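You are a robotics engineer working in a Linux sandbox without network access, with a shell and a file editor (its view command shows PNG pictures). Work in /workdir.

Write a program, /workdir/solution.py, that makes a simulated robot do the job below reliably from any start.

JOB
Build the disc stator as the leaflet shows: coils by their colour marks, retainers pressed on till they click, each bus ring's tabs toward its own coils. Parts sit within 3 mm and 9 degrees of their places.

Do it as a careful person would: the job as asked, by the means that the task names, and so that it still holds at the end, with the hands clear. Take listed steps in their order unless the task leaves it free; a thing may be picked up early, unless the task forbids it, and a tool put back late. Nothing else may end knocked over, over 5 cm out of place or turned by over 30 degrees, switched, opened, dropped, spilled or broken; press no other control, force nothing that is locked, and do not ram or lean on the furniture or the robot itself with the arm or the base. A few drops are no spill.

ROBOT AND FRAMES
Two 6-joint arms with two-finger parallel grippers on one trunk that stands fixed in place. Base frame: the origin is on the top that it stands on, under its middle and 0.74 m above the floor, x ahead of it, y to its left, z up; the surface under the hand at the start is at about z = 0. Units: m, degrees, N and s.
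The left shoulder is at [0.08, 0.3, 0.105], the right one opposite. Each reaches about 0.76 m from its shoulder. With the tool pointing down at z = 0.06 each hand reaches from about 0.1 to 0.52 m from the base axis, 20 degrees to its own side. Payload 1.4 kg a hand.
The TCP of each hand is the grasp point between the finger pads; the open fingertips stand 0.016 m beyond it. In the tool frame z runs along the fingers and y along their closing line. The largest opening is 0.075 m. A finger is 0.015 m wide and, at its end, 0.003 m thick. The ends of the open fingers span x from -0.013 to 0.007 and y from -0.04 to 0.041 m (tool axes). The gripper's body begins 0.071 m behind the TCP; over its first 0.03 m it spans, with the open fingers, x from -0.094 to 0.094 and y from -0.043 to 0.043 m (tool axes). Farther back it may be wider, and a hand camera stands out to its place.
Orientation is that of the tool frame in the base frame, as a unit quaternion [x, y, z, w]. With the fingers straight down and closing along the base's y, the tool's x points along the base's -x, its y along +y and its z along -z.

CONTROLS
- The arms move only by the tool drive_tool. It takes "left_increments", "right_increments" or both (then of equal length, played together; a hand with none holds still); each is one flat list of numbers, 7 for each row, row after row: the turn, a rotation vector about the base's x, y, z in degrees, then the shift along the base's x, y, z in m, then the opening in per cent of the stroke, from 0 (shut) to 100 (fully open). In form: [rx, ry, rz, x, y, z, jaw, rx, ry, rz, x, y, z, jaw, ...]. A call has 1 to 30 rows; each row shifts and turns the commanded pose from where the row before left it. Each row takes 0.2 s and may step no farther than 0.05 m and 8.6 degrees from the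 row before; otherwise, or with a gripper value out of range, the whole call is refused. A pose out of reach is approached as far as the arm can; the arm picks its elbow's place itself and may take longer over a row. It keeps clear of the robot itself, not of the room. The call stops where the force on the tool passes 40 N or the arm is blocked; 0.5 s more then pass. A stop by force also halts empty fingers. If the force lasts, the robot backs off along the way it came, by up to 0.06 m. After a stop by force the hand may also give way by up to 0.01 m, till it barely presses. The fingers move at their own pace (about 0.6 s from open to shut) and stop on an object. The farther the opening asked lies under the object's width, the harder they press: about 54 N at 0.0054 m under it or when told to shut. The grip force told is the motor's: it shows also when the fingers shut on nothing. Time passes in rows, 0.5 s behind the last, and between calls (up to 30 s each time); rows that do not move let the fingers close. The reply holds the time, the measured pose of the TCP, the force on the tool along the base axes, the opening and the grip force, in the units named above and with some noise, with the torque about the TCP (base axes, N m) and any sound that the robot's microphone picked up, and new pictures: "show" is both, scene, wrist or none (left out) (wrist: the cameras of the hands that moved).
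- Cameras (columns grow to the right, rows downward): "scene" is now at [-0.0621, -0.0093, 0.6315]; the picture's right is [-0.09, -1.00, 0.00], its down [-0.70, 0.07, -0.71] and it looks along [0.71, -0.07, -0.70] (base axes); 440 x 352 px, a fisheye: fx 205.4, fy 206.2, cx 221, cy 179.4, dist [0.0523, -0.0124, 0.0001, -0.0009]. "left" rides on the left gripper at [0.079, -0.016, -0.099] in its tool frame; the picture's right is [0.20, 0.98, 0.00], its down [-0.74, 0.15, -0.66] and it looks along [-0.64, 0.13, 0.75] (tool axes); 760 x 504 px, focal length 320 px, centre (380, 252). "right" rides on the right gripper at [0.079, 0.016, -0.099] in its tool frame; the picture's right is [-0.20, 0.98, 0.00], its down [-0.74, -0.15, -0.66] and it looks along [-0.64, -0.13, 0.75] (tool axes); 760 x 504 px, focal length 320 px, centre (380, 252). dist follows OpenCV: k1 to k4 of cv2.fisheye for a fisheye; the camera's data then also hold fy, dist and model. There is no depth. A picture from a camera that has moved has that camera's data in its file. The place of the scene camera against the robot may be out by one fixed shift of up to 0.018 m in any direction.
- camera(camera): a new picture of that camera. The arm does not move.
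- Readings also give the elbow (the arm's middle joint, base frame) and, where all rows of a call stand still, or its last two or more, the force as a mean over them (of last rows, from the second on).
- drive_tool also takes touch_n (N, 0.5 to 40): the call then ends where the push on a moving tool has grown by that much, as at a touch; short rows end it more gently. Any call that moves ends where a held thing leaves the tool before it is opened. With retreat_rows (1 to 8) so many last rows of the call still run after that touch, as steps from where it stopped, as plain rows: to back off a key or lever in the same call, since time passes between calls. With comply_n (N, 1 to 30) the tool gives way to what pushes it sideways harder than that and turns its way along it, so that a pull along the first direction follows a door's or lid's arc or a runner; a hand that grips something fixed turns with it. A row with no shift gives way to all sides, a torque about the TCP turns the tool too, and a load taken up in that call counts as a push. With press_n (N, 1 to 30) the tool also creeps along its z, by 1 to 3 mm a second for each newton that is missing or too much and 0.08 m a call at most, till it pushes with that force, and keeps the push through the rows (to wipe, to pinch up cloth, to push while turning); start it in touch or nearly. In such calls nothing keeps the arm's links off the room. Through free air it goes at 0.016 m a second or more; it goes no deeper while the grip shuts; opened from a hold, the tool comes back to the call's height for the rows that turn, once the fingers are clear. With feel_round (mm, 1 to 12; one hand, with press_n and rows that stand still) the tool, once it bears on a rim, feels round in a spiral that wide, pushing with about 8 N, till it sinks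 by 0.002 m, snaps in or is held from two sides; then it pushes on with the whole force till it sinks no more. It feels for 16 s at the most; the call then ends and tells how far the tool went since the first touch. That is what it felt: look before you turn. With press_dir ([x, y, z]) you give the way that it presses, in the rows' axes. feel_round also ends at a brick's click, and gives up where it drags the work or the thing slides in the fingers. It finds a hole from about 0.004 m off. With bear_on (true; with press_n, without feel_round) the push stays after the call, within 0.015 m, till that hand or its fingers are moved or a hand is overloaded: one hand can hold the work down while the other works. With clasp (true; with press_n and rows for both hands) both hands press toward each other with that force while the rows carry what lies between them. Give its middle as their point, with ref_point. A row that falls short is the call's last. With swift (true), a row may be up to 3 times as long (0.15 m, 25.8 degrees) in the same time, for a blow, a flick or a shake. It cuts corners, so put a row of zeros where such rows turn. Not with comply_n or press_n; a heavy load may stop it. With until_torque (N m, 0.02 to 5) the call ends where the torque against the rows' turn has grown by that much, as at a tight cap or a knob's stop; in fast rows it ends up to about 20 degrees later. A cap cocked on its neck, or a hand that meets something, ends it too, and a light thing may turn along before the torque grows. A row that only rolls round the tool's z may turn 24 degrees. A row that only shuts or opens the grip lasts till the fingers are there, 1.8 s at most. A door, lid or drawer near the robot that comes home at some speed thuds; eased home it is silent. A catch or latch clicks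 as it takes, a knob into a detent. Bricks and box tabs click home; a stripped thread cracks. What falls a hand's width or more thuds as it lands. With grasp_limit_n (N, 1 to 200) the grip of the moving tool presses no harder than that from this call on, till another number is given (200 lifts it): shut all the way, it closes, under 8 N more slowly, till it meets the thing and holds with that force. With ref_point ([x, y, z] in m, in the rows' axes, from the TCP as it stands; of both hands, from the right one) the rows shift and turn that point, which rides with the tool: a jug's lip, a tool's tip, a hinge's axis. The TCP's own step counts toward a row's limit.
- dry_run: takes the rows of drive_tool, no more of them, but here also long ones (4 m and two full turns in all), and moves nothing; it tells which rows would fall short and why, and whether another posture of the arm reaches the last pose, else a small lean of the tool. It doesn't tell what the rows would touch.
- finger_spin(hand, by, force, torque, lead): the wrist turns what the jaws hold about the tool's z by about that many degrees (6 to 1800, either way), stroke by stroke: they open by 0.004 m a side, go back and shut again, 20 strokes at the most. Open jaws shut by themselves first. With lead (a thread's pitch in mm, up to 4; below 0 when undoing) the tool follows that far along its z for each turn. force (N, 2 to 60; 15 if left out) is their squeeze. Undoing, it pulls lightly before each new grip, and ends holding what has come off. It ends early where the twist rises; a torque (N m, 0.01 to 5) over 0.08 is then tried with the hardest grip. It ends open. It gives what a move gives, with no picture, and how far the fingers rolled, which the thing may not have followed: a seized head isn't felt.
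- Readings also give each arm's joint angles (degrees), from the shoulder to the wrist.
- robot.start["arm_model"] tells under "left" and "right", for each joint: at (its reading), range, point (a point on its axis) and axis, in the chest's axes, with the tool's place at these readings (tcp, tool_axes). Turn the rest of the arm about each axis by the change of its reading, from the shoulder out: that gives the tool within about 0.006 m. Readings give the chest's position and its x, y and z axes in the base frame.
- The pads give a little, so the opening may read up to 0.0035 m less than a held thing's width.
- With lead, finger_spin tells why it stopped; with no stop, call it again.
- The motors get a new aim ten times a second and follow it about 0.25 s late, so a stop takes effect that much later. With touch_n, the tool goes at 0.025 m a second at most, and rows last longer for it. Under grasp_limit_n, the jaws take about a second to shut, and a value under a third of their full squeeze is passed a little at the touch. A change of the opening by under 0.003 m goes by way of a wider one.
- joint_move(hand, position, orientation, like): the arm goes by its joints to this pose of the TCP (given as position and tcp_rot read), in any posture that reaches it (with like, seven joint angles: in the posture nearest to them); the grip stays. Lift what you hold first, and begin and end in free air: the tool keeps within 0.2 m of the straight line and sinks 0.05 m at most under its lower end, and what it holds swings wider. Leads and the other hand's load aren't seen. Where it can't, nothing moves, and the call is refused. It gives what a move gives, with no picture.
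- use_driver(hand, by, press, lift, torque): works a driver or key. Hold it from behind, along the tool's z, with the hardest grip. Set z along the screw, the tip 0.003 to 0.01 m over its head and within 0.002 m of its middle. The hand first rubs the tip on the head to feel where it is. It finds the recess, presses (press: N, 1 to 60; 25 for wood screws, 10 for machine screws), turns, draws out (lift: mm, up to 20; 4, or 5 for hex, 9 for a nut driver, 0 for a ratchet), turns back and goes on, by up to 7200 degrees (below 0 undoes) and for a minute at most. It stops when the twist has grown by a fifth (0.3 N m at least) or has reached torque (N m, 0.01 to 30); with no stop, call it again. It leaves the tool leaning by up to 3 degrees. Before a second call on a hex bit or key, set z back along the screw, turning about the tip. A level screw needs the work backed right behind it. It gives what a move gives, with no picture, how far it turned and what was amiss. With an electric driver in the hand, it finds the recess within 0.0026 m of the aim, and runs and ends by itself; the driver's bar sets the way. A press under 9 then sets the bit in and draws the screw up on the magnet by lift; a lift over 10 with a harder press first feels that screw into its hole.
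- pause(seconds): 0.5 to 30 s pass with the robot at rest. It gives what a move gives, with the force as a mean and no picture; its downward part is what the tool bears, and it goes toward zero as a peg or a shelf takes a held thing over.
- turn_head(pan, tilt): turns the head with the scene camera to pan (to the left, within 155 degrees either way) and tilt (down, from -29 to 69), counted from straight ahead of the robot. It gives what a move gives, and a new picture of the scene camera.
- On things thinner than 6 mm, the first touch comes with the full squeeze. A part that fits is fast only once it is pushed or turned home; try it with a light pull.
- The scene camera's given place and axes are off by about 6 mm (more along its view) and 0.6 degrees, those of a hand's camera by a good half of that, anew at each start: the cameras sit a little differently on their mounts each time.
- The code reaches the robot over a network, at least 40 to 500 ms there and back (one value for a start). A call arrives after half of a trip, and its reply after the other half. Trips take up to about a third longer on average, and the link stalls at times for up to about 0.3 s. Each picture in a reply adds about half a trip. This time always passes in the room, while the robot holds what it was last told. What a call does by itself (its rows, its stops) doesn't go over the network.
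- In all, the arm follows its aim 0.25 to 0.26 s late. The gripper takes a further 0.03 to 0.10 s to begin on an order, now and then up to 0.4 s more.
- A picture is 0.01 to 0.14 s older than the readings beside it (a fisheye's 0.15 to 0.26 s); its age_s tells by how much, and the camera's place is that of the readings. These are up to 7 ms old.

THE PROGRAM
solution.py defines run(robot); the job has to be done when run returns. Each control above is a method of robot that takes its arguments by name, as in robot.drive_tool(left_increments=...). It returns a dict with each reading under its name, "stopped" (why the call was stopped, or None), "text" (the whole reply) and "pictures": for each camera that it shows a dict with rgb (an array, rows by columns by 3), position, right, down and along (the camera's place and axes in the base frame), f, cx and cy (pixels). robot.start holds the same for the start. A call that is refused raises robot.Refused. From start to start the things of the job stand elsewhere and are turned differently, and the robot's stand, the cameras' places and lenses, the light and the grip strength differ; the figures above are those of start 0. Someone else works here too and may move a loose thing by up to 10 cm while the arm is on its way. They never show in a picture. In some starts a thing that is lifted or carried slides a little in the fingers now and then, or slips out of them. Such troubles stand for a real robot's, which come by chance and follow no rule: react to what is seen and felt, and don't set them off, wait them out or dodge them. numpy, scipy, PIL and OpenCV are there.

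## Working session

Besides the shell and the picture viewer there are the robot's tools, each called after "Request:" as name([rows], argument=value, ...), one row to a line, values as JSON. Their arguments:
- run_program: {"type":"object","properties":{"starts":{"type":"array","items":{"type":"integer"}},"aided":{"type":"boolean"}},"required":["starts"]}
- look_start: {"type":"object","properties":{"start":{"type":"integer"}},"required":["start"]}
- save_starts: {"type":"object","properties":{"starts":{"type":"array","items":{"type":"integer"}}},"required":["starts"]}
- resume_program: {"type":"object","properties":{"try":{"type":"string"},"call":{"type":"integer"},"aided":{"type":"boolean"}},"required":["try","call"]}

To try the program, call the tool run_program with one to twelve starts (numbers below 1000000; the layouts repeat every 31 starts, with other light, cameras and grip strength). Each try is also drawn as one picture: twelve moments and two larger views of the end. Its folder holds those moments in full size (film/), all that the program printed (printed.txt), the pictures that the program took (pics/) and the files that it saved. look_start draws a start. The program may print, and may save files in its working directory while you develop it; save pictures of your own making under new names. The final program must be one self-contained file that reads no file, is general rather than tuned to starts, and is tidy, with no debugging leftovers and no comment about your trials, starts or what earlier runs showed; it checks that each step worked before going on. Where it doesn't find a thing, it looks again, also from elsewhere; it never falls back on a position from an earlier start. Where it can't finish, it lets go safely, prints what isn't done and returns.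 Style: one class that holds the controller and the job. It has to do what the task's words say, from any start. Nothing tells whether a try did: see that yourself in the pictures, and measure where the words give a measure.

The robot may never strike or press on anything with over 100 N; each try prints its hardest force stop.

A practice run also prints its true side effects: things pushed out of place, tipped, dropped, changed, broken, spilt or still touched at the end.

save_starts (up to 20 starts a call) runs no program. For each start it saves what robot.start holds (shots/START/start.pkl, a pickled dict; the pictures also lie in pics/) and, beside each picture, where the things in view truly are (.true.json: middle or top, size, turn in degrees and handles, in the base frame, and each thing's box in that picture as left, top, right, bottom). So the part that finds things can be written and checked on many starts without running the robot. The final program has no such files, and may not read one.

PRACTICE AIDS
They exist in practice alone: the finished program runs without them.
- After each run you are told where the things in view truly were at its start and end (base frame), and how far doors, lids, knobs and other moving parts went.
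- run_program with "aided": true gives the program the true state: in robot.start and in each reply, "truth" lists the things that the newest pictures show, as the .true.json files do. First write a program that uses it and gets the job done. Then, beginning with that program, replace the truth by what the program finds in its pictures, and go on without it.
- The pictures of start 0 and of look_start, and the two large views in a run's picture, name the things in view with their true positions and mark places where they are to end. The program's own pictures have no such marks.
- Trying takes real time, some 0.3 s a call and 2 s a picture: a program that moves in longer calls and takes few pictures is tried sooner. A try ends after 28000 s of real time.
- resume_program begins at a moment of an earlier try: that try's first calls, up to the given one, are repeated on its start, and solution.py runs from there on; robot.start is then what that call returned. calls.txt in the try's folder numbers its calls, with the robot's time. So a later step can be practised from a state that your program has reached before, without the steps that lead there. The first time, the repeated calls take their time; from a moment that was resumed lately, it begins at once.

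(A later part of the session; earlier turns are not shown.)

```bash
cd /workdir; grep -n "DRAG\|PUSH\|NO HOLD\|Planning" runs/040_start*/dbg.txt | cut -c1-260
```

```text
runs/040_start10/dbg.txt:52:PUSH red coil [158.5 155.2  11.6  43.7   0. ] -> [115.3 218.9   0.  -55.6   0. ] r 0.09822585510343398
runs/040_start10/dbg.txt:66:PUSH blue bus ring [ 235.5 -307.4    4.    58.3    0. ] -> [ 151.2 -303.7    0.    -2.3    0. ] r 0.09132475976570589
runs/040_start10/dbg.txt:83:PUSH retainer [205.3 397.3   5.9 173.5   0. ] -> [149.7 359.3   0.   33.5   0. ] r 0.107594450368303
runs/040_start10/dbg.txt:97:PUSH red bus ring [ 192.3 -186.6    4.    80.6    0. ] -> [ 140.7 -230.2    0.    40.8    0. ] r 0.10677799285562388
runs/040_start10/dbg.txt:143:#213 NO HOLD
runs/040_start10/dbg.txt:157:#228 DRAG red coil ('[114.5 221.3  16.4  43.7   0.1]', 'right', '[ 114.7  213.3   19.9 -178.7  150. ]', 'pitch 0', 'lead 0', array([166.63, 127.85])) cpu 3.3
runs/040_start11/dbg.txt:56:PUSH yellow bus ring [ 230.4 -260.4    4.  -125.6    0. ] -> [ 151.8 -277.9    0.    13.6    0. ] r 0.09453855440908093
runs/040_start11/dbg.txt:73:PUSH retainer [ 226.3  246.8    5.9 -117.6    0. ] -> [164.7 265.4   0.  -18.2   0. ] r 0.1102982204389998
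runs/040_start11/dbg.txt:87:PUSH blue coil [214.6 382.3  11.6   7.8   0. ] -> [151.7 348.4   0.   27.9   0. ] r 0.10381249098498375
runs/040_start11/dbg.txt:100:PUSH retainer [ 225.9 -355.4    5.9   81.7    0. ] -> [ 162.9 -334.2    0.   -18.3    0. ] r 0.108476337140087
runs/040_start11/dbg.txt:180:Planning afresh for a yellow coil: it slipped out of the fingers.
runs/040_start11/dbg.txt:239:Planning afresh for a blue coil: it slipped out of the fingers.
runs/040_start11/dbg.txt:249:Planning afresh for a blue coil: it slipped out of the fingers.
runs/040_start11/dbg.txt:401:Planning afresh for a retainer: the arm was held up on its way.
runs/040_start11/dbg.txt:456:Planning afresh for a retainer: it slipped out of the fingers.
runs/040_start12/dbg.txt:56:PUSH yellow bus ring [ 225.8 -355.5    4.   -18.4    0. ] -> [ 158.6 -332.6    0.   -18.3    0. ] r 0.10390268954731177
runs/040_start12/dbg.txt:75:PUSH retainer [177.3 431.1   5.9  68.1   0. ] -> [136.5 385.8   0.   48.3   0. ] r 0.11495277133747055
runs/040_start12/dbg.txt:89:PUSH blue coil [236.1 292.8  11.6 156.7   0. ] -> [173.  294.4   0.   -2.8   0. ] r 0.11314937662715994
runs/040_start12/dbg.txt:102:PUSH retainer [ 197.4 -193.1    5.9  -62.5    0. ] -> [ 146.7 -232.9    0.    37.7    0. ] r 0.10966481287977783
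runs/040_start12/dbg.txt:354:Planning afresh for a retainer: there is no room for the fingers.
runs/040_start12/dbg.txt:382:Planning afresh for a retainer: the arm was held up on its way.
runs/040_start2/dbg.txt:59:PUSH yellow coil [234.5 308.   11.6 142.5   0. ] -> [171.2 304.6   0.    2.3   0. ] r 0.11143656263987937
runs/040_start2/dbg.txt:77:PUSH blue coil [174.  168.1  11.6 -69.5   0. ] -> [126.  222.1   0.  -49.7   0. ] r 0.10216941655919447
runs/040_start2/dbg.txt:97:PUSH retainer [ 234.1 -284.5    5.9 -155.7    0. ] -> [ 170.2 -290.1    0.     5.1    0. ] r 0.11069861770252773
runs/040_start2/dbg.txt:182:Planning afresh for a red coil: it is no longer as it lay.
runs/040_start2/dbg.txt:240:Planning afresh for a yellow coil: it slipped out of the fingers.
runs/040_start2/dbg.txt:258:Planning afresh for a yellow coil: it slipped out of the fingers.
runs/040_start2/dbg.txt:298:Planning afresh for a blue coil: the fingers do not get around it.
runs/040_start2/dbg.txt:304:#449 NO HOLD
runs/040_start2/dbg.txt:309:#455 DRAG blue coil ('[124.8 223.7  15.  -70.5   0.6]', 'left', '[124.4 218.2  21.  175.8 160. ]', 'pitch 0', 'lead 0', array([167.85, 128.15])) cpu 3.7
runs/040_start3/dbg.txt:72:PUSH red coil [181.5 426.4  11.6  45.8   0. ] -> [138.8 381.2   0.   45.9   0. ] r 0.11311811338233543
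runs/040_start3/dbg.txt:86:PUSH red coil [198.2 192.4  11.6 102.    0. ] -> [146.1 233.1   0.  -37.9   0. ] r 0.10896910389296798
runs/040_start3/dbg.txt:102:PUSH yellow coil [235.6 303.   11.6 -58.7   0. ] -> [157.5 301.5   0.    0.9   0. ] r 0.09745584281766058
runs/040_start3/dbg.txt:119:PUSH retainer [ 228.4 -346.5    5.9  -75.2    0. ] -> [ 158.  -326.1    0.   -14.9    0. ] r 0.10134701990918957
runs/040_start3/dbg.txt:173:Planning afresh for a red coil: the arm was held up on its way.
runs/040_start3/dbg.txt:192:Planning afresh for a red coil: it slipped out of the fingers.
runs/040_start3/dbg.txt:356:Planning afresh for a retainer: there is no room for the fingers.
runs/040_start5/dbg.txt:59:PUSH retainer [ 207.4 -394.6    5.9  -92.5    0. ] -> [ 147.4 -354.8    0.   -32.2    0. ] r 0.10321763276662616
runs/040_start5/dbg.txt:70:PUSH red coil [117.9 466.6  11.6 150.5   0. ] -> [ 93.5 396.    0.   70.8   0. ] r 0.10147515400629187
runs/040_start5/dbg.txt:95:PUSH red coil [ 164.7  158.7   11.6 -113.6    0. ] -> [125.8 211.8   0.  -53.4   0. ] r 0.11017488516714402
runs/040_start5/dbg.txt:113:PUSH retainer [ 230.9 -330.3    5.9  -90.2    0. ] -> [ 170.4 -318.9    0.    -9.8    0. ] r 0.11195983912521172
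runs/040_start5/dbg.txt:175:Planning afresh for a red coil: the fingers do not get around it.
runs/040_start5/dbg.txt:198:#300 NO HOLD
runs/040_start5/dbg.txt:225:#327 DRAG red coil ('[ 94.9 396.1  16.6 151.2   0.3]', 'left', '[  99.1  412.5   19.9 -158.7  150. ]', 'pitch -0', 'lead 11', array([161.6, 490.6])) cpu 1.9
runs/040_start7/dbg.txt:55:PUSH yellow bus ring [ 219.4 -373.2    4.    75.6    0. ] -> [ 139.8 -336.     0.   -24.4    0. ] r 0.08761663762166207
runs/040_start7/dbg.txt:70:PUSH red bus ring [ 224.3 -240.3    4.    99.9    0. ] -> [ 162.8 -263.     0.    19.8    0. ] r 0.10926069201971811
runs/040_start7/dbg.txt:82:PUSH red coil [108.4 467.8  11.6 -86.3   0. ] -> [ 89.7 401.9   0.   73.7   0. ] r 0.10599764103198794
runs/040_start7/dbg.txt:94:PUSH blue coil [131.5 138.5  11.6 -66.5   0. ] -> [104.1 200.    0.  -66.3   0. ] r 0.10939859170827841
runs/040_start7/dbg.txt:142:#217 NO HOLD
runs/040_start7/dbg.txt:175:#250 DRAG red coil ('[ 89.1 401.   18.4 -86.3   0.4]', 'left', '[ 89.3 409.   19.9 -92.  150. ]', 'pitch -30', 'lead 0', array([177.63, 455.95])) cpu 2.1
runs/040_start7/dbg.txt:249:#343 NO HOLD
runs/040_start7/dbg.txt:260:#355 DRAG blue coil ('[106.  203.1  11.6 -65.4   1.1]', 'right', '[109.6 199.   21.  178.  160. ]', 'pitch -14', 'lead 0', array([173.6 , 125.88])) cpu 3.8
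runs/040_start7/dbg.txt:262:Planning afresh for a blue coil: it is no longer as it lay.
runs/040_start7/dbg.txt:306:#396 NO HOLD
runs/040_start7/dbg.txt:326:#417 DRAG blue coil ('[109.6 200.5  14.9 -66.    0.3]', 'right', '[113.7 193.6  19.9 170.1 150. ]', 'pitch -21', 'lead 0', array([165.22, 107.95])) cpu 4.0
runs/040_start7/dbg.txt:328:Planning afresh for a blue coil: it is no longer as it lay.
runs/040_start7/dbg.txt:370:#455 NO HOLD
runs/040_start7/dbg.txt:408:#494 DRAG blue coil ('[109.4 200.6  15.  -66.1   0.3]', 'left', '[113.5 193.8  19.9 121.1 150. ]', 'pitch -30', 'lead 0', array([165.12, 108.1 ])) cpu 6.2
runs/040_start7/dbg.txt:410:Planning afresh for a blue coil: it is no longer as it lay.
runs/040_start7/dbg.txt:445:#516 NO HOLD
runs/040_start7/dbg.txt:482:#554 DRAG blue coil ('[110.2 200.8  15.6 -66.1   0.4]', 'right', '[ 121.3  182.1   18.3 -111.9  140. ]', 'pitch 27', 'lead 11', array([172.3 ,  96.12])) cpu 6.0
runs/040_start7/dbg.txt:544:#613 DRAG blue coil ('[105.5 202.3  12.7 -65.4   1.5]', 'right', '[107.1 194.4  19.9 150.9 150. ]', 'pitch -21', 'lead 0', array([171.63, 122.17])) cpu 5.0
runs/040_start7/dbg.txt:546:Planning afresh for a blue coil: it is no longer as it lay.
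runs/040_start7/dbg.txt:581:#628 NO HOLD
runs/040_start7/dbg.txt:641:#689 DRAG blue coil ('[107.9 203.8  14.3 -65.3   0.4]', 'left', '[116.7 187.2  19.9 100.1 150. ]', 'pitch -30', 'lead 11', array([178.76, 113.37])) cpu 6.2
runs/040_start7/dbg.txt:643:Planning afresh for a blue coil: it is no longer as it lay.
runs/040_start7/dbg.txt:681:#704 NO HOLD
runs/040_start7/dbg.txt:720:#744 DRAG blue coil ('[111.3 205.   17.9 -65.4   0.5]', 'right', '[116.8 189.6  21.  179.2 160. ]', 'pitch 0', 'lead 11', array([165.59, 102.27])) cpu 4.8
runs/040_start9/dbg.txt:57:PUSH blue coil [142.  144.1  11.6 138.    0. ] -> [104.9 215.4   0.  -62.    0. ] r 0.09580743509440366
runs/040_start9/dbg.txt:71:PUSH retainer [ 143.1 -147.     5.9  121.8    0. ] -> [ 109.6 -206.     0.    62.1    0. ] r 0.10631319376410545
runs/040_start9/dbg.txt:83:PUSH blue coil [135.9 459.   11.6 124.8   0. ] -> [107.1 399.7   0.   64.7   0. ] r 0.11032933742100519
runs/040_start9/dbg.txt:96:PUSH retainer [ 191.6 -183.6    5.9    2.2    0. ] -> [ 144.9 -224.6    0.    41.6    0. ] r 0.1135834138848959
runs/040_start9/dbg.txt:212:Planning afresh for a blue coil: it slipped out of the fingers.
runs/040_start9/dbg.txt:236:#364 NO HOLD
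runs/040_start9/dbg.txt:245:#373 DRAG blue coil ('[105.9 216.   16.  137.    0.1]', 'left', '[109.6 212.   21.  179.2 160. ]', 'pitch -14', 'lead 0', array([207.27, 233.53])) cpu 4.8
runs/040_start9/dbg.txt:411:#612 NO HOLD
runs/040_start9/dbg.txt:421:#621 DRAG retainer ('[ 108.6 -212.6    4.6    1.4    0.5]', 'right', '[ 116.6 -206.2   18.3  128.4  140. ]', 'pitch -0', 'lead 0', array([ 194.96, -144.  ])) cpu 3.0
runs/040_start9/dbg.txt:452:Planning afresh for a red bus ring: it is no longer as it lay.
runs/040_start9/dbg.txt:486:Planning afresh for a yellow bus ring: it slipped out of the fingers.
```

```bash
cd /workdir; grep -n "#3[3-9][0-9] \|#4[0-2][0-9] " runs/040_start7/dbg.txt | cut -c1-240 | head -90
```

```text
234:  #330 held [-0.08  0.08  0.32  0.44  0.25 -0.44] 0.96 76 w 0.0323 
235:#330 insert left seat [-25.6  44.3  23.7 120.    0. ] held [ -0.1   0.1  16.  -89.7 179.4]
236:  #332 held [-0.07  0.19  0.01 -0.72 -0.16  0.42] 0.80 63 w 0.0323 
237:     #332 yoke [320.4 180.5   0.8  89.9   0.3] 0.93 384/0.99 164 ERR [ 2.23  0.93 33.62 -1.06  0.02  0.86]  cpu 0.0
238:  #334 held [ 0.05 -0.03  0.06 -0.22  0.02 -0.05] 0.78 62 w 0.0323 
239:     #334 yoke [320.2 180.5   0.4  90.    0.3] 0.91 375/1.00 163 ERR [-1.54 -0.06 27.15 -0.26  0.46 -0.06]  cpu 0.0
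240:  #336 held [ 0.01 -0.04  0.09 -0.09  0.02 -0.12] 0.75 59 w 0.0323 
241:     #336 yoke [320.3 180.8   0.5  90.1   0.3] 0.89 366/0.99 160 ERR [-0.69 -0.18 25.19 -0.2   0.14 -0.3 ]  cpu 0.0
242:  #337 {'touch_n': 6} F [0.3, -0.9, 0.7] z 0.0393 w 0.0323 stopped in row 12 (left hand): TOUCH
243:  #338 held [ 0.1  -0.05  0.14 -0.02  0.24 -0.29] 0.78 62 w 0.0323 
244:     #338 yoke [319.6 180.7   1.1  90.    0.3] 0.84 330/1.00 144 ERR [-0.   -0.16  0.73 -0.2   0.09 -0.5 ]  cpu 0.0
245:  #341 CHECK 0.04 0.86 84 [-0.15 -0.    0.04 -0.83  0.25 -0.14] 
247:#342 DRY left hand would fall short: row 11, 13 (row 11: the arm would meet the robot's body; short by 0.01 m and 0.0 degrees; another posture of the arm reaches the last pose)
248:#343 DRY left hand would fall short: row 12, 14 (row 12: the arm would meet the robot's body; short by 0.01 m and 0.0 degrees; another posture of the arm reaches the last pose)
249:#343 NO HOLD
250:#344 DRY hand would fall short: row 22, 23, 24, 25 (row 22: the arm would meet the robot's body; short by 0.05 m and 0.0 degrees; another posture of the arm reaches the last pose)
251:#345 DRY hand would fall short: row 14, 15, 16, 17 (row 14: the arm would meet the robot's body; short by 0.04 m and 0.0 degrees; another posture of the arm reaches the last pose)
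252:#346 DRY and would fall short: row 15, 16, 17, 18 (row 15: the arm would meet the robot's body; short by 0.048 m and 0.0 degrees; another posture of the arm reaches the last pose)
253:#347 DRY and would fall short: row 22, 23, 24, 25 (row 22: the arm would meet the robot's body; short by 0.025 m and 0.0 degrees; another posture of the arm reaches the last pose)
254:#348 DRY and would fall short: row 18, 19, 20, 21 (row 18: the arm would meet the robot's body; short by 0.049 m and 0.0 degrees; another posture of the arm reaches the last pose)
255:#349 DRY and would fall short: row 15, 16, 17, 18 (row 15: the arm would meet the robot's body; short by 0.049 m and 0.0 degrees; another posture of the arm reaches the last pose)
256:#351 DRY ht hand would fall short: row 17, 18, 19 (row 17: the arm would meet the robot's body; short by 0.006 m and 0.0 degrees; another posture of the arm reaches the last pose)
257:#352 DRY hort: row 20, 21, 22, 23, 24, 25, 26, 27 (row 20: the arm would meet the robot's body; short by 0.049 m and 0.0 degrees; another posture of the arm reaches the last pose)
258:#353 DRY would fall short: row 18, 19, 20, 21, 22 (row 18: the arm would meet the robot's body; short by 0.043 m and 0.0 degrees; another posture of the arm reaches the last pose)
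259:#354 DRY and would fall short: row 16, 17, 18, 19 (row 16: the arm would meet the robot's body; short by 0.028 m and 0.0 degrees; another posture of the arm reaches the last pose)
260:#355 DRAG blue coil ('[106.  203.1  11.6 -65.4   1.1]', 'right', '[109.6 199.   21.  178.  160. ]', 'pitch -14', 'lead 0', array([173.6 , 125.88])) cpu 3.8
261:    #357 notice cpu 0.7 -blue coil[106.  203.1  11.6 -65.4   1.1] +unknown thing[123.1 204.8  16.    0.    0. ]
263:#357 look [106.  203.1  11.6 -65.4   0. ] 0 blue coil
265:  #359 look [117.9 200.1  12.    0.    0. ] 0 None
279:#359 look [554.8 -70.1  16.    0.    0. ] 0 blue coil
280:  #362 notice cpu 0.1 -unknown thing[554.8 -70.1  16.    0.    0. ]
281:#362 look [ 289.9 -648.5   16.     0.     0. ] 0 blue coil
282:  #365 notice cpu 0.0 -unknown thing[ 289.9 -648.5   16.     0.     0. ]
283:#365 look [123.1 204.8  16.    0.    0. ] 0 blue coil
284:#365 look [319.4 181.1   1.4  89.8   0.3] 0 blue coil
285:#369 CHECK inf 0.17 16 [-0.03 -0.11  0.18  0.47 -0.12 -1.23] 
286:#369 look [106.  203.1  11.6 -65.4   0. ] 0 blue coil
287:#369 look [554.8 -70.1  16.    0.    0. ] 80 blue coil
288:#373 look [ 289.9 -648.5   16.     0.     0. ] 80 blue coil
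289:  #376 notice cpu 0.5 +unknown thing[ 222.2 -539.    16.     0.     0. ]
290:#376 look [123.1 204.8  16.    0.    0. ] 80 blue coil
291:#376 look [319.4 181.1   1.4  89.8   0.3] 80 blue coil
292:#380 CHECK inf 0.14 12 [-0.04  0.   -0.21 -0.56 -0.18  1.67] 
293:  #380 notice cpu 9.4
294:#380 look [106.  203.1  11.6 -65.4   0. ] 80 blue coil
295:#380 look [554.8 -70.1  16.    0.    0. ] -80 blue coil
296:#384 look [ 289.9 -648.5   16.     0.     0. ] -80 blue coil
297:#387 look [123.1 204.8  16.    0.    0. ] -80 blue coil
298:#387 look [319.4 181.1   1.4  89.8   0.3] -80 blue coil
299:#391 CHECK inf 0.00 0 [0. 0. 0. 0. 0. 0.] 
300:  #391 notice cpu 0.4 -unknown thing[123.1 204.8  16.    0.    0. ] +blue coil[109.6 200.5  14.9 -66.    0.3]
301:#392 DRY : row 12, 13, 14, 15, 16, 17, 18, 19, 20 (row 12: the arm would meet the robot's body; short by 0.021 m and 0.0 degrees; no clear posture reaches the last pose from here)
302:#393 DRY : row 12, 13, 14, 15, 16, 17, 18, 19, 20 (row 12: the arm would meet the robot's body; short by 0.022 m and 0.0 degrees; no clear posture reaches the last pose from here)
303:#394 DRY ll short: row 12, 13, 14, 15, 16, 17, 18 (row 12: the arm would meet the robot's body; short by 0.021 m and 0.0 degrees; no clear posture reaches the last pose from here)
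304:#395 DRY left hand would fall short: row 13, 15 (row 13: the arm would meet the robot's body; short by 0.003 m and 0.0 degrees; another posture of the arm reaches the last pose)
305:#396 DRY left hand would fall short: row 14, 16 (row 14: the arm would meet the robot's body; short by 0.003 m and 0.0 degrees; another posture of the arm reaches the last pose)
306:#396 NO HOLD
307:#397 DRY hort: row 17, 18, 19, 20, 21, 22, 23, 24 (row 17: the arm would meet the robot's body; short by 0.048 m and 0.0 degrees; another posture of the arm reaches the last pose)
308:#399 DRY and would fall short: row 16, 17, 18, 19 (row 16: the arm would meet the robot's body; short by 0.037 m and 0.0 degrees; another posture of the arm reaches the last pose)
309:#400 DRY would fall short: row 21, 22, 23, 24, 25 (row 21: the arm would meet the robot's body; short by 0.045 m and 0.0 degrees; another posture of the arm reaches the last pose)
310:#401 DRY hort: row 19, 20, 21, 22, 23, 24, 25, 26 (row 19: the arm would meet the robot's body; short by 0.048 m and 0.0 degrees; another posture of the arm reaches the last pose)
311:#402 DRY hort: row 19, 20, 21, 22, 23, 24, 25, 26 (row 19: the arm would meet the robot's body; short by 0.045 m and 0.0 degrees; another posture of the arm reaches the last pose)
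312:#403 DRY would fall short: row 22, 23, 24, 25, 26 (row 22: the arm would meet the robot's body; short by 0.048 m and 0.0 degrees; another posture of the arm reaches the last pose)
313:#404 DRY and would fall short: row 17, 18, 19, 20 (row 17: the arm would meet the robot's body; short by 0.008 m and 0.0 degrees; another posture of the arm reaches the last pose)
314:#405 DRY and would fall short: row 16, 17, 18, 19 (row 16: the arm would meet the robot's body; short by 0.021 m and 0.0 degrees; another posture of the arm reaches the last pose)
315:#406 DRY and would fall short: row 21, 22, 23, 24 (row 21: the arm would meet the robot's body; short by 0.046 m and 0.0 degrees; another posture of the arm reaches the last pose)
316:#407 DRY and would fall short: row 19, 20, 21, 22 (row 19: the arm would meet the robot's body; short by 0.043 m and 0.0 degrees; another posture of the arm reaches the last pose)
317:#408 DRY right hand would fall short: row 18 (row 18: the arm would meet the robot's body; short by 0.01 m and 0.0 degrees; another posture of the arm reaches the last pose)
318:#409 DRY and would fall short: row 21, 22, 23, 24 (row 21: the arm would meet the robot's body; short by 0.045 m and 0.0 degrees; another posture of the arm reaches the last pose)
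319:#410 DRY and would fall short: row 19, 20, 21, 22 (row 19: the arm would meet the robot's body; short by 0.048 m and 0.0 degrees; another posture of the arm reaches the last pose)
320:#411 DRY and would fall short: row 22, 23, 24, 25 (row 22: the arm would meet the robot's body; short by 0.042 m and 0.0 degrees; another posture of the arm reaches the last pose)
321:#412 DRY and would fall short: row 19, 20, 21, 22 (row 19: the arm would meet the robot's body; short by 0.045 m and 0.0 degrees; another posture of the arm reaches the last pose)
322:#413 DRY and would fall short: row 20, 21, 22, 23 (row 20: the arm would meet the robot's body; short by 0.044 m and 0.0 degrees; another posture of the arm reaches the last pose)
323:#414 DRY would fall short: row 20, 21, 22, 23, 24 (row 20: the arm would meet the robot's body; short by 0.051 m and 0.0 degrees; another posture of the arm reaches the last pose)
324:#415 DRY hort: row 19, 20, 21, 22, 23, 24, 25, 26 (row 19: the arm would meet the robot's body; short by 0.045 m and 0.0 degrees; another posture of the arm reaches the last pose)
325:#416 DRY , 17, 18, 19, 20, 21, 22, 23, 24, 25, 26 (row 14: the arm would meet the robot's body; short by 0.012 m and 0.0 degrees; another posture of the arm reaches the last pose)
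326:#417 DRAG blue coil ('[109.6 200.5  14.9 -66.    0.3]', 'right', '[113.7 193.6  19.9 170.1 150. ]', 'pitch -21', 'lead 0', array([165.22, 107.95])) cpu 4.0
327:    #419 notice cpu 0.8 -blue coil[109.6 200.5  14.9 -66.    0.3] +unknown thing[112.6 211.7  16.    0.    0. ]
329:#419 look [109.6 200.5  11.6 -66.    0. ] 0 blue coil
331:  #421 look [118.2 200.5  12.    0.    0. ] 0 None
332:  #421 look [ 427.2 -574.1   12.     0.     0. ] 0 None
333:  #424 look [ 635.3 -669.7   12.     0.     0. ] 0 None
346:#427 look [ 222.2 -539.    16.     0.     0. ] 0 blue coil
```

```bash
cd /workdir; python3 dev/show.py 040_start7 1 357 419 496 615 691 746 2>&1 | tail -20
```

```text
357 [('yoke', 0.89, 66), ('blue coil', 0.41, 46)]
419 [('yoke', 1.0, 39), ('blue coil', 0.52, 46)]
496 [('yoke', 0.95, 74)]
615 []
691 [('yoke', 0.99, 99)]
746 [('blue coil', 0.77, 84)]
```

View /workdir/view/a.png

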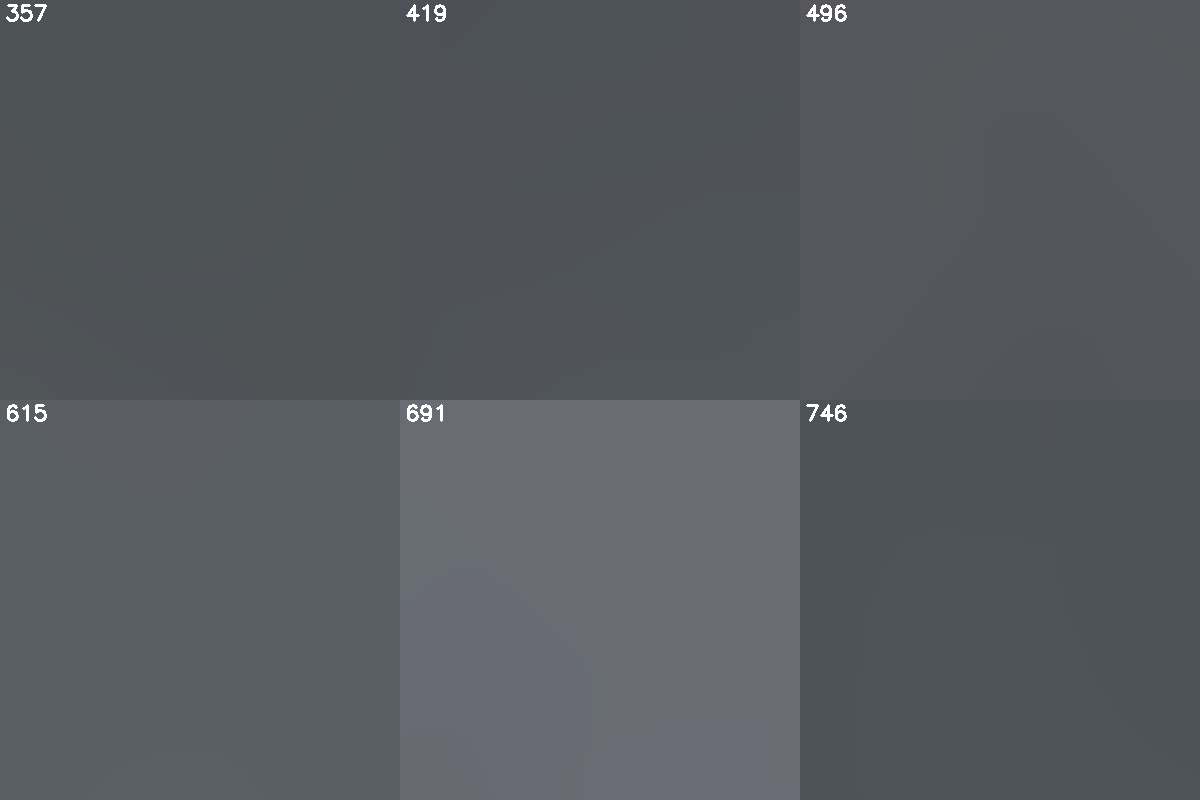

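```bash
cd /workdir; python3 dev/show.py 040_start7 0 357 419 496 615 691 746 2>&1 | tail -1
```

```text
746 [('blue coil', 0.77, 84)]
```

View /workdir/view/a.png

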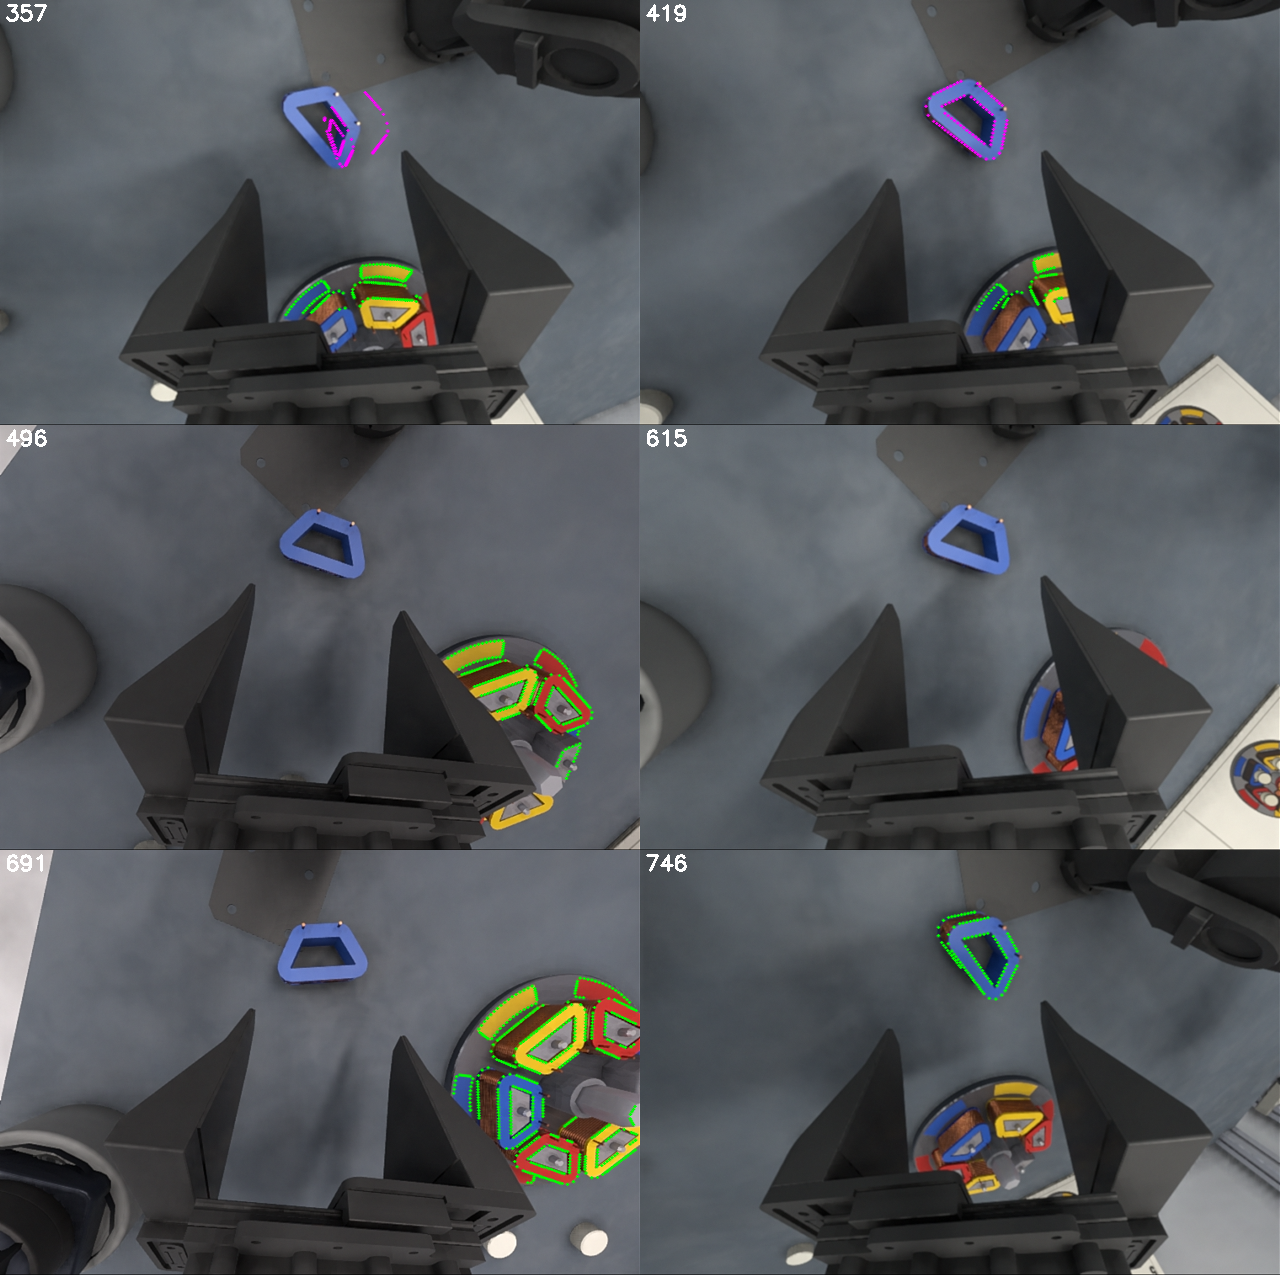

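```bash
cd /workdir; cat src/b_vision.py; cat dev/show.py; cat dev/t_held.py | head -40
```

```text
# ---------------------------------------------------------------- vision

SURE = 0.62     # the share of a part's outline that a picture must confirm


def ramp(values, start, end):
    return np.clip((values - start) / (end - start), 0, 1)


def shades(rgb, table):
    """How much each pixel looks like each shade. The greys are judged against the bluish table."""
    red, green, blue = cv2.split(rgb + 2)
    top, low = np.maximum(np.maximum(red, green), blue), np.minimum(np.minimum(red, green), blue)
    hue = (green - blue) / np.maximum(red - blue, 1)
    light, warmth = green / float(table[1]), np.log(red / blue * float(table[2] / table[0]))
    ivory = np.maximum(ramp(light, 1.5, 2), ramp(warmth, 0.06, 0.16) * ramp(light, 0.35, 0.55))
    return [ramp(1 - np.maximum(green, blue) / red, 0.2, 0.6) * ramp(hue, 0.3, 0.15),
            ramp(1 - blue / np.minimum(red, green * 1.2), 0.25, 0.6) * ramp(hue, 0.45, 0.65),
            ramp(1 - red / blue, 0.4, 0.68),
            ivory * ramp(1 - low / top, 0.4, 0.28),
            ramp(1 - blue / red, 0.15, 0.4) * ramp(hue, 0.1, 0.22) * ramp(hue, 0.65, 0.5),
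            ramp(top / float(table.max()), 0.85, 0.45),
            ramp(np.abs(warmth), 0.13, 0.08) * ramp(light, 1.7, 1.4) * ramp(light, 0.3, 0.45),
            np.ones_like(red)]


def given_pose(picture):
    axes = np.c_[picture['right'], picture['down'], picture['along']]
    return frame(Rotation.from_matrix(axes).as_matrix(), picture['position'])


def make_view(picture, pose, table=None):
    """A picture with its camera's lens and pose."""
    rgb = picture['rgb'].astype(np.float32)
    view = Record(rgb=rgb, pose=pose, size=np.array(rgb.shape[1::-1]), dist=picture.get('dist'),
                  focal=np.array([picture['f'], picture.get('fy', picture['f'])]),
                  centre=np.array([picture['cx'], picture['cy']]) - 0.5)
    if table is None:
        pixels, shown = image_of(view, grid(0.01, 0.2, 0.45, 0) + (0.25, 0, 0))
        colours = sample(rgb, pixels[None, shown])[0] + 2
        bluest = np.argsort(colours[:, 0] / colours[:, 2])[len(colours) // 10:len(colours) // 2]
        table = np.median(colours[bluest], axis=0)
    view.table, view.shades = table, shades(rgb, table)
    return view


def project(view, points):
    """The pixels of points in the camera's frame."""
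    slopes = points[..., :2] / np.maximum(points[..., 2:], 1e-3)
    if view.dist is not None:
        radius = np.linalg.norm(slopes, axis=-1, keepdims=True) + 1e-9
        angle = np.arctan(radius)
        slopes = slopes * angle / radius * np.polyval([*view.dist[::-1], 1], angle ** 2)
    return slopes * view.focal + view.centre


def image_of(view, points):
    """The pixels of points in the base frame, and which of them lie in the picture."""
    local = apply(inverse(view.pose), points)
    pixels = project(view, local)
    return pixels, (local[:, 2] > 0.02) & (pixels > 4).all(1) & (pixels < view.size - 5).all(1)


def ground(view, pixel, height):
    """Where a pixel's ray meets a level plane."""
    slopes = (pixel - view.centre) / view.focal
    if view.dist is not None:
        slopes = cv2.fisheye.undistortPoints(slopes[None, None], np.eye(3), np.array(view.dist, float))[0, 0]
    ray = view.pose[:3, :3] @ np.r_[slopes, 1]
    return view.pose[:3, 3] + ray * (height - view.pose[2, 3]) / min(ray[2], -1e-3)


def sample(image, pixels):
    pixels = pixels.astype(np.float32)
    return cv2.remap(image, pixels[..., 0], pixels[..., 1], cv2.INTER_LINEAR, borderMode=cv2.BORDER_REPLICATE)


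def hidden(view, points, things, margin):
    """Which points lie behind any of the things, given as shape and pose and grown by the margin."""
    covered = np.zeros(len(points), bool)
    for shape, pose in things:
        local, eye = apply(inverse(pose), points), apply(inverse(pose), view.pose[:3, 3])
        for planes in shape.bodies:
            here, there = (place @ planes[:, :3].T + planes[:, 3] - margin for place in (local, eye))
            near = np.flatnonzero(~covered & ~((here > 0) & (there > 0)).any(1))
            here = here[near]
            share = here / np.where(np.abs(here - there) < 1e-9, 1e-9, here - there)
            covered[near] = np.where(here > 0, share, 0).max(1) < np.where(there > 0, share, 1).min(1)
    return covered


def facing(view, shape, pose):
    """The edge samples that lie on the side of their shape where they show."""
    rays = apply(inverse(pose), view.pose[:3, 3]) - shape.edges[:, :3]
    return shape.edges[((shape.edges[:, 9:15].reshape(-1, 2, 3) * rays[:, None]).sum(2) >= 0).all(1)]


def visible(view, shape, pose, others):
    """The edge samples that the picture should show."""
    rows = facing(view, shape, pose)
    rows = rows[image_of(view, apply(pose, rows[:, :3]))[1]]
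    for things, ahead, margin in ((others, 3, 1), ([(shape, pose)], 0, -0.3), ([(shape, pose)], 12, 0.8)):
        rays = view.pose[:3, 3] - apply(pose, rows[:, :3])
        points = view.pose[:3, 3] - rays * (1 - ahead * MM / np.linalg.norm(rays, axis=1, keepdims=True))
        rows = rows[~hidden(view, points, things, margin * MM)]
    return rows


def directions(view, rows):
    """The pixels of edge samples in the camera's frame, with the directions along and out of their outline."""
    pixels = project(view, rows[:, :3])
    along, out = (project(view, rows[:, :3] + 1e-4 * way) - pixels for way in (rows[:, 3:6], rows[:, 6:9]))
    along /= np.linalg.norm(along, axis=1, keepdims=True) + 1e-12
    normals = along[:, ::-1] * (1, -1)
    return pixels, along, normals * np.where((normals * out).sum(1, keepdims=True) < 0, -1, 1)


def find_edges(view, rows, reach):
    """Seeks each edge sample (in the camera's frame) across its outline, up to so many pixels away.
    Gives the pixels, the outline's normals and which samples were found."""
    pixels, along, normals = directions(view, rows)
    steps = np.arange(-reach - 2.5, reach + 2.6, 0.5)
    lines = pixels[:, None] + steps[:, None] * normals[:, None]
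    rgb = sum(sample(view.rgb, lines + side * along[:, None]) for side in (-0.8, 0, 0.8)) / 3
    like = np.zeros(lines.shape[:2])
    for shade in np.unique(rows[:, 15]).astype(int):
        like[rows[:, 15] == shade] = sample(view.shades[shade], lines[rows[:, 15] == shade])
    slope = np.linalg.norm(rgb[:, 2:] - rgb[:, :-2], axis=2)
    before, here, after = slope[:, 2:-4], slope[:, 3:-3], slope[:, 4:-2]
    belongs = like[:, :-8] - rows[:, 16:] * like[:, 8:]
    peak = (here >= before) & (here > after) & (belongs > 0.3) & (here > 4)
    score = peak * np.sqrt(here) * belongs * np.exp(-0.5 * (steps[4:-4] / reach) ** 2)
    best = np.arange(len(rows)), score.argmax(1)
    bend = np.minimum(before[best] - 2 * here[best] + after[best], -1e-6)
    shift = steps[4:-4][best[1]] + 0.25 * (before[best] - after[best]) / bend
    return pixels + shift[:, None] * normals, normals, score[best] > 0


def fit(view, shape, pose, others, spread, reaches=(8, 5, 3, 2, 2)):
    """Fits a shape's edges to the picture, from a pose that may be off by the spread (mm and degrees,
    in the base's axes). Gives the pose, its information matrix and how many of the visible samples agree."""
    first, back, axes = pose, inverse(view.pose), np.kron(np.eye(2), pose[:3, :3])
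    prior = axes.T @ np.diag(np.r_[np.multiply(spread[:3], MM), np.radians(spread[3:])] ** -2) @ axes
    for reach in reaches:
        rows = visible(view, shape, pose, others)
        rows = rows[(rows[:, 16] > 0) | (reach <= 3)]
        if len(rows) < 8:
            return Record(pose=first, information=np.zeros((6, 6)), count=0, share=0)
        pixels, normals, found = find_edges(view, moved(back @ pose, rows), reach)
        points, pixels, normals = rows[found, :3], pixels[found], normals[found]
        scale = max(0.35, reach / 5)
        for _ in range(4):
            local = apply(back @ pose, points)
            errors = ((project(view, local) - pixels) * normals).sum(1)
            slopes = np.c_[normals, -(normals * local[:, :2]).sum(1) / local[:, 2]] * view.focal[0] / local[:, 2:]
            slopes = slopes @ (back @ pose)[:3, :3]
            jacobian = np.c_[slopes, np.cross(points, slopes)]
            weighted = jacobian.T / (1 + (errors / scale) ** 2) / (3 * scale) ** 2
            information = weighted @ jacobian
            pose = pose @ nudge(-np.linalg.solve(information + prior, weighted @ errors + prior @ offset(first, pose)))
    count = int((np.abs(errors) < reach / 2).sum())
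    return Record(pose=pose, information=information, count=count, share=count / len(rows))


def bettered(found, others):
    """A fit, or the best of the others if that is clearly better."""
    return max([found] + [other for other in others if other.share > found.share + 0.09 and other.count >= 35],
               key=lambda entry: entry.share)


def search(view, shape, poses, shifts, depth, others=None):
    """Moves each pose by the shift at which the shape's outline best divides its shades from their
    surroundings, judged so deep on either side. Gives the scores and poses, the best first."""
    back, ranked = inverse(view.pose), []
    steps = (shifts @ back[:3, :3].T)[:, None]
    for pose in poses:
        rows = facing(view, shape, pose) if others is None else visible(view, shape, pose, others)
        rows = moved(back @ pose, rows[rows[:, 16] > 0])
        rows = rows[np.linspace(0, len(rows) - 1, min(len(rows), 48)).astype(int)]
        aside = np.c_[directions(view, rows)[2], np.zeros(len(rows))] * depth
        score = np.zeros(len(shifts))
        for shade, side in product(np.unique(rows[:, 15]).astype(int), (1, -1)):
            points = (rows[:, :3] - side * aside)[rows[:, 15] == shade]
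            score += side * sample(view.shades[shade], project(view, points + steps)).sum(1)
        ranked.append((score.max() / 48, frame(place=shifts[score.argmax()]) @ pose))
    return sorted(ranked, key=lambda entry: -entry[0])


def lead_score(view, rows):
    """How clearly the signs of a coil lie on thin upright things."""
    pixels, _, normals = directions(view, rows)
    radius = 2.2 * MM * view.focal[0] / rows[:, 2]
    lines = [pixels[:, None] + (np.arange(-1.5, 1.6, 0.5) + side * radius[:, None])[..., None] * normals[:, None]
             for side in (-1, 0, 1)]
    left, middle, right = (np.log(sample(view.rgb, line) + 20) for line in lines)
    contrast = np.minimum(*(np.linalg.norm(middle - side, axis=2) for side in (left, right))).max(1)
    return np.clip(contrast / 0.075 - 2, -1, 1).mean()


def hole_score(view, rows):
    """How clearly the first sign of a retainer is darker than all those around it. A face seen nearly
    edge on may not show its hole."""
    points = rows[:, :3] + apply(aligning(UP, rows[0, 3:6]), grid(0.8 * MM, 1.7 * MM, 1.7 * MM, 0))[:, None]
    light = np.log(sample(view.rgb, project(view, points)).mean(2) + 20)
    squareness = rows[0, :3] @ rows[0, 3:6] / np.linalg.norm(rows[0, :3])
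    return np.clip((light[:, 1:] - light[:, :1]).min(1).max() / 0.12 - 1, -ramp(squareness, 0.2, 0.35), 1)


def sign_score(view, shape, pose, others):
    """From -1 if the picture lacks the features that tell a part's top from its bottom, to 1 if it shows them."""
    rows = moved(inverse(view.pose) @ pose, visible(view, shape.signs, pose, others))
    shown = len(rows) / max(1, len(shape.signs.edges))
    if shape is RETAINER:
        return hole_score(view, rows) if shown == 1 else 0
    return shown * lead_score(view, rows) if shown else 0


def right_way_up(view, shape, pose, others, top=UP):
    """The pose, or the one with top and bottom exchanged, as the outline is the same for both. Where the
    picture does not tell, the top points the way it was thought to."""
    return max(pose, pose @ FLIP, key=lambda option: sign_score(view, shape, option, others)
               + 0.8 * bool(rest_of(shape, option)) + 0.09 * option[:3, 2] @ top)


def amid_table(view, point):
    around = image_of(view, point + lifted(polygon(42, 24), 0))[0]
    return sample(view.shades[TABLE], around[None]).mean() > 0.3


def blobs(view, shade, known, anywhere=False):
    """The pixels of patches of one shade that have about the size of a part and aren't known things, the
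    largest first. Unless sought anywhere, they must have table around them."""
    mask = (view.shades[shade] > 0.5).astype(np.uint8)
    for patch in (apply(pose, patch) for shape, pose in known for patch in shape.patches):
        pixels, shown = image_of(view, patch)
        if shown.any():
            hull = cv2.convexHull(np.clip(pixels, -3000, 3000).round().astype(np.int32))
            cv2.polylines(cv2.fillConvexPoly(mask, hull, 0), [hull], True, 0, 5)
    if shade == WHITE:
        whole = mask = mask & (view.rgb[..., 1] > 1.5 * view.table[1])
    else:
        mask = cv2.morphologyEx(mask, cv2.MORPH_OPEN, np.ones((2, 2)))
        whole = mask | cv2.dilate(mask, np.ones((view.size[0] // 12,) * 2)) & (view.shades[COPPER] > 0.5)
    whole = cv2.morphologyEx(whole, cv2.MORPH_CLOSE, np.ones((3, 3)))
    count, labels, stats, centres = cv2.connectedComponentsWithStats(whole)
    areas, leaflet = np.bincount(labels[mask > 0], minlength=count), [thing for thing in known if thing[0] is LEAFLET]
    for label in sorted(range(1, count), key=lambda label: -areas[label]):
        place, area = ground(view, centres[label], 0.012), areas[label]
        size = area * (np.linalg.norm(place - view.pose[:3, 3]) / view.focal[0] / MM) ** 2
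        likely = 80 < size < 7000 if shade != WHITE else 120 < size < 3000 and area > 0.2 * stats[label, 2:4].max() ** 2
        if likely and area >= 6 and place[0] > 0 and not hidden(view, place[None], leaflet, 0 if anywhere else 0.01):
            if anywhere or amid_table(view, place):
                yield centres[label]


def guesses(view, shape, pixel, anywhere):
    """Ever wider sets of poses for a part seen at a pixel: upright, lying on the table, lying on anything.
    A stretched arm sags, so that the table may seem higher."""
    for rests in (shape.rests[:1], shape.rests[1:]):
        poses = [standing(shape, flat(yaw=yaw) @ aligning(rest.up, UP))
                 for rest in rests for yaw in range(0, shape.repeat if rest.turns == 0 else 360, 15)]
        yield [frame(pose[:3, :3], ground(view, pixel, pose[2, 3] + sag))
               for pose in poses for sag in (0, 0.011)], (10, 10, 6, 2, 2, 15)
    if anywhere:
        turns = [flat(yaw=yaw) @ nudge([0, 0, 0, 0, np.radians(tilt), 0]) @ flat(yaw=roll - yaw)
                 for tilt in range(0, 91, 18) for yaw in np.arange(0, 360, 18 / max(np.sin(np.radians(tilt)), 0.05))
                 for roll in range(0, shape.repeat, 18)]
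        yield [frame(place=ground(view, pixel, height)) @ turn
               for height in (0.02, 0.045) for turn in turns], (15, 15, 15, 15, 15, 15)


def identify(view, shapes, pixel, others, anywhere=False):
    """Which of the shapes the picture shows about that pixel, with its fit."""
    best, ray = Record(shape=None, share=SURE), ground(view, pixel, 0) - view.pose[:3, 3]
    shifts = apply(aligning(UP, ray / np.linalg.norm(ray)), grid(2.5 * MM, 18 * MM, 18 * MM, 0))
    for stage in zip(*(guesses(view, shape, pixel, anywhere) for shape in shapes)):
        for shape, (poses, spread) in zip(shapes, stage):
            ranked = search(view, shape, poses, shifts, 1.2 * MM)
            for score, pose in ranked[:2 + int(len(poses) ** 0.5 / 2)]:
                if score > 0.2:
                    found = fit(view, shape, pose, others, spread, (8, 5, 4, 3, 2, 2))
                    if found.share > best.share and found.count >= 48:
                        best = Record(shape=shape, pose=found.pose, share=found.share)
        if best.share > 0.88:
            break
    return best
import sys,pickle,json,glob,os,time
exec(open('/workdir/src/core.py').read())
sys.path.insert(0,'/workdir/dev'); from mont import mont
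from PIL import Image
np.set_printoptions(suppress=True,linewidth=200,precision=2)
SH={x.name:x for x in COILS+RINGS+[RETAINER,LUMP]}; SH['yoke']=YOKE; SH['leaflet']=LEAFLET
W=lambda T:np.r_[T[:3, 3] * 1e3, bearing(T[:2, 0]), np.degrees(np.arccos(np.clip(T[2, 2],-1,1)))].round(1)
def load(run):
    d=glob.glob(f'/workdir/runs/{run}')[0]; L=pickle.load(open(d+'/log.pkl','rb'))
    files={h:sorted((f for f in glob.glob(f'{d}/pics/*_{h}.json') if not os.path.basename(f).startswith('000') and 'true' not in f),key=lambda f:int(os.path.basename(f).split('_')[0])) for h in('left','right')}
    for h in files:
        E=[e for e in L if e['hand']==h]
        for e,f in zip(E,files[h][len(files[h])-len(E):]): e['file']=f[:-5]
    return {e['n']:e for e in L}
def view_of(e):
    j=json.load(open(e['file']+'.json')); j['rgb']=np.array(Image.open(e['file']+'.png').convert('RGB'))
    return make_view(j,e['pose'],e['table'])
def stator_of(e): return joined([(YOKE,flat())]+[(SH[a],p) for a,p in e['fitted']])
def crop(v,centre,half,size,draw=()):
    c=image_of(v,centre[None])[0][0] if len(centre)==3 else np.array(centre); k=size/(2*half)
    M=np.array([[k,0,size/2-k*c[0]],[0,k,size/2-k*c[1]]]); im=cv2.warpAffine(v.rgb.astype(np.uint8),M,(size,size),flags=cv2.INTER_CUBIC)
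    for sh,po,col,*o in draw:
        rows=visible(v,sh,po,o[0] if o else [])
        for u in (image_of(v,apply(po,rows[:,:3]))[0] if len(rows) else []): cv2.circle(im,tuple(((u-c)*k*4+size*2).round().astype(int)),4,col,-1,cv2.LINE_AA,2)
    return im
if __name__=='__main__':
    L=load(sys.argv[1]); half=int(sys.argv[2]); out=[]
    for n in sys.argv[3:]:
        plain=n.endswith('p'); e=L[int(n.strip('p'))]; v=view_of(e); F=[(finger_shape(e['width']),e['tool'])]
        best={}
        for a,p,q,s,c in e['log']:
            k=(a,)+tuple((q[:2,3]/0.03).round()) if a!='yoke' else (a,)
            if a!='leaflet' and (k not in best or s>best[k][1]): best[k]=(q,s,c)
        print(n,[(k[0],round(s,2),c) for k,(q,s,c) in best.items() if s>.4])
        dr=[] if plain else [(stator_of(e) if k[0]=='yoke' else SH[k[0]],q,(0,255,0) if s>.62 else (255,0,255),F) for k,(q,s,c) in best.items() if s>.4]
        if half: im=crop(v,apply(e['tool'],np.array([0,0,0.02])),half,400,dr)
        else: im=crop(v,(380,380),380,640,dr)[:425]
        cv2.putText(im,n,(5,20),0,.7,(255,255,255),2); out.append(im)
    mont(out,'/workdir/view/a.png',min(len(out),2 if not half else 3 if len(out) in(5,6,9) else 4))
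import sys; A=sys.argv[1:]; sys.argv=['x']
exec(open('/workdir/dev/show.py').read().split("if __name__")[0])
from multiprocessing import Pool
def old(view,tool,shape,pose,fingers):
    tip = flat(z=0.012)
    turns = [tool @ tip @ nudge([0, 0, 0, 0, pivot, 0]) @ inverse(tip) @ pose for pivot in np.radians(np.arange(-42, 43, 6))]
    shifts = grid(1.5 * MM, 12 * MM, 1.5 * MM, 12 * MM) @ tool[:3, :3].T
    return [fit(view, shape, p, fingers, (5, 5, 5, 10, 10, 10)) for _, p in search(view, shape, turns, shifts, 1.2 * MM, fingers)[:4]]
def extra(view,tool,shape,pose,fingers):
    return [fit(view, shape, raised(tool@pose,-s*MM), fingers, (1, 1, 2, 2, 2, 2),(5,3,2,2)) for s in (2.5,5,7.5)]
def job(d):
    out=[]
    try: L=load(d)
    except Exception as e: return out
    ns=sorted(L)
    for i,n in enumerate(ns[:-1]):
        e=L[n]
        if not e.get('held') or 'file' not in e: continue
        lg=[l for l in e['log'] if l[0]==e['held'][0]]
        if not lg or lg[0][3]>=0.85: continue
        v=view_of(e); shape=SH[e['held'][0]]; pose=e['held'][1]; tool=e['tool']; F=[(finger_shape(e['width']),tool)]
        f0=fit(v,shape,tool@pose,F,(0.7,0.7,0.7,1,1,2))
        if f0.share>=0.8: continue
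        key=lambda r:r.count*r.share
        o=max(old(v,tool,shape,pose,F),key=key); x=max(extra(v,tool,shape,pose,F),key=key)
        def ch(r):
            q=inverse(tool)@r.pose
            return '%.2f %3d'%(r.share,r.count)+str(np.r_[(q-pose)[:3,3]*1e3,np.degrees(Rotation.from_matrix(q[:3,:3]@pose[:3,:3].T).as_rotvec())].round(0).astype(int))
        out.append(f"{d} {n} {shape.name[:9]:9} first {ch(f0)} old {ch(o)} new {ch(x)} {'<<<' if key(x)>1.1*max(key(o),key(f0)) else ''}")
    return out
ds=[os.path.basename(d) for d in sorted(glob.glob('/workdir/runs/03[1-8]_start*'))]
with Pool(4) as p:
    for o in p.imap(job,ds):
        for l in o: print(l)
```

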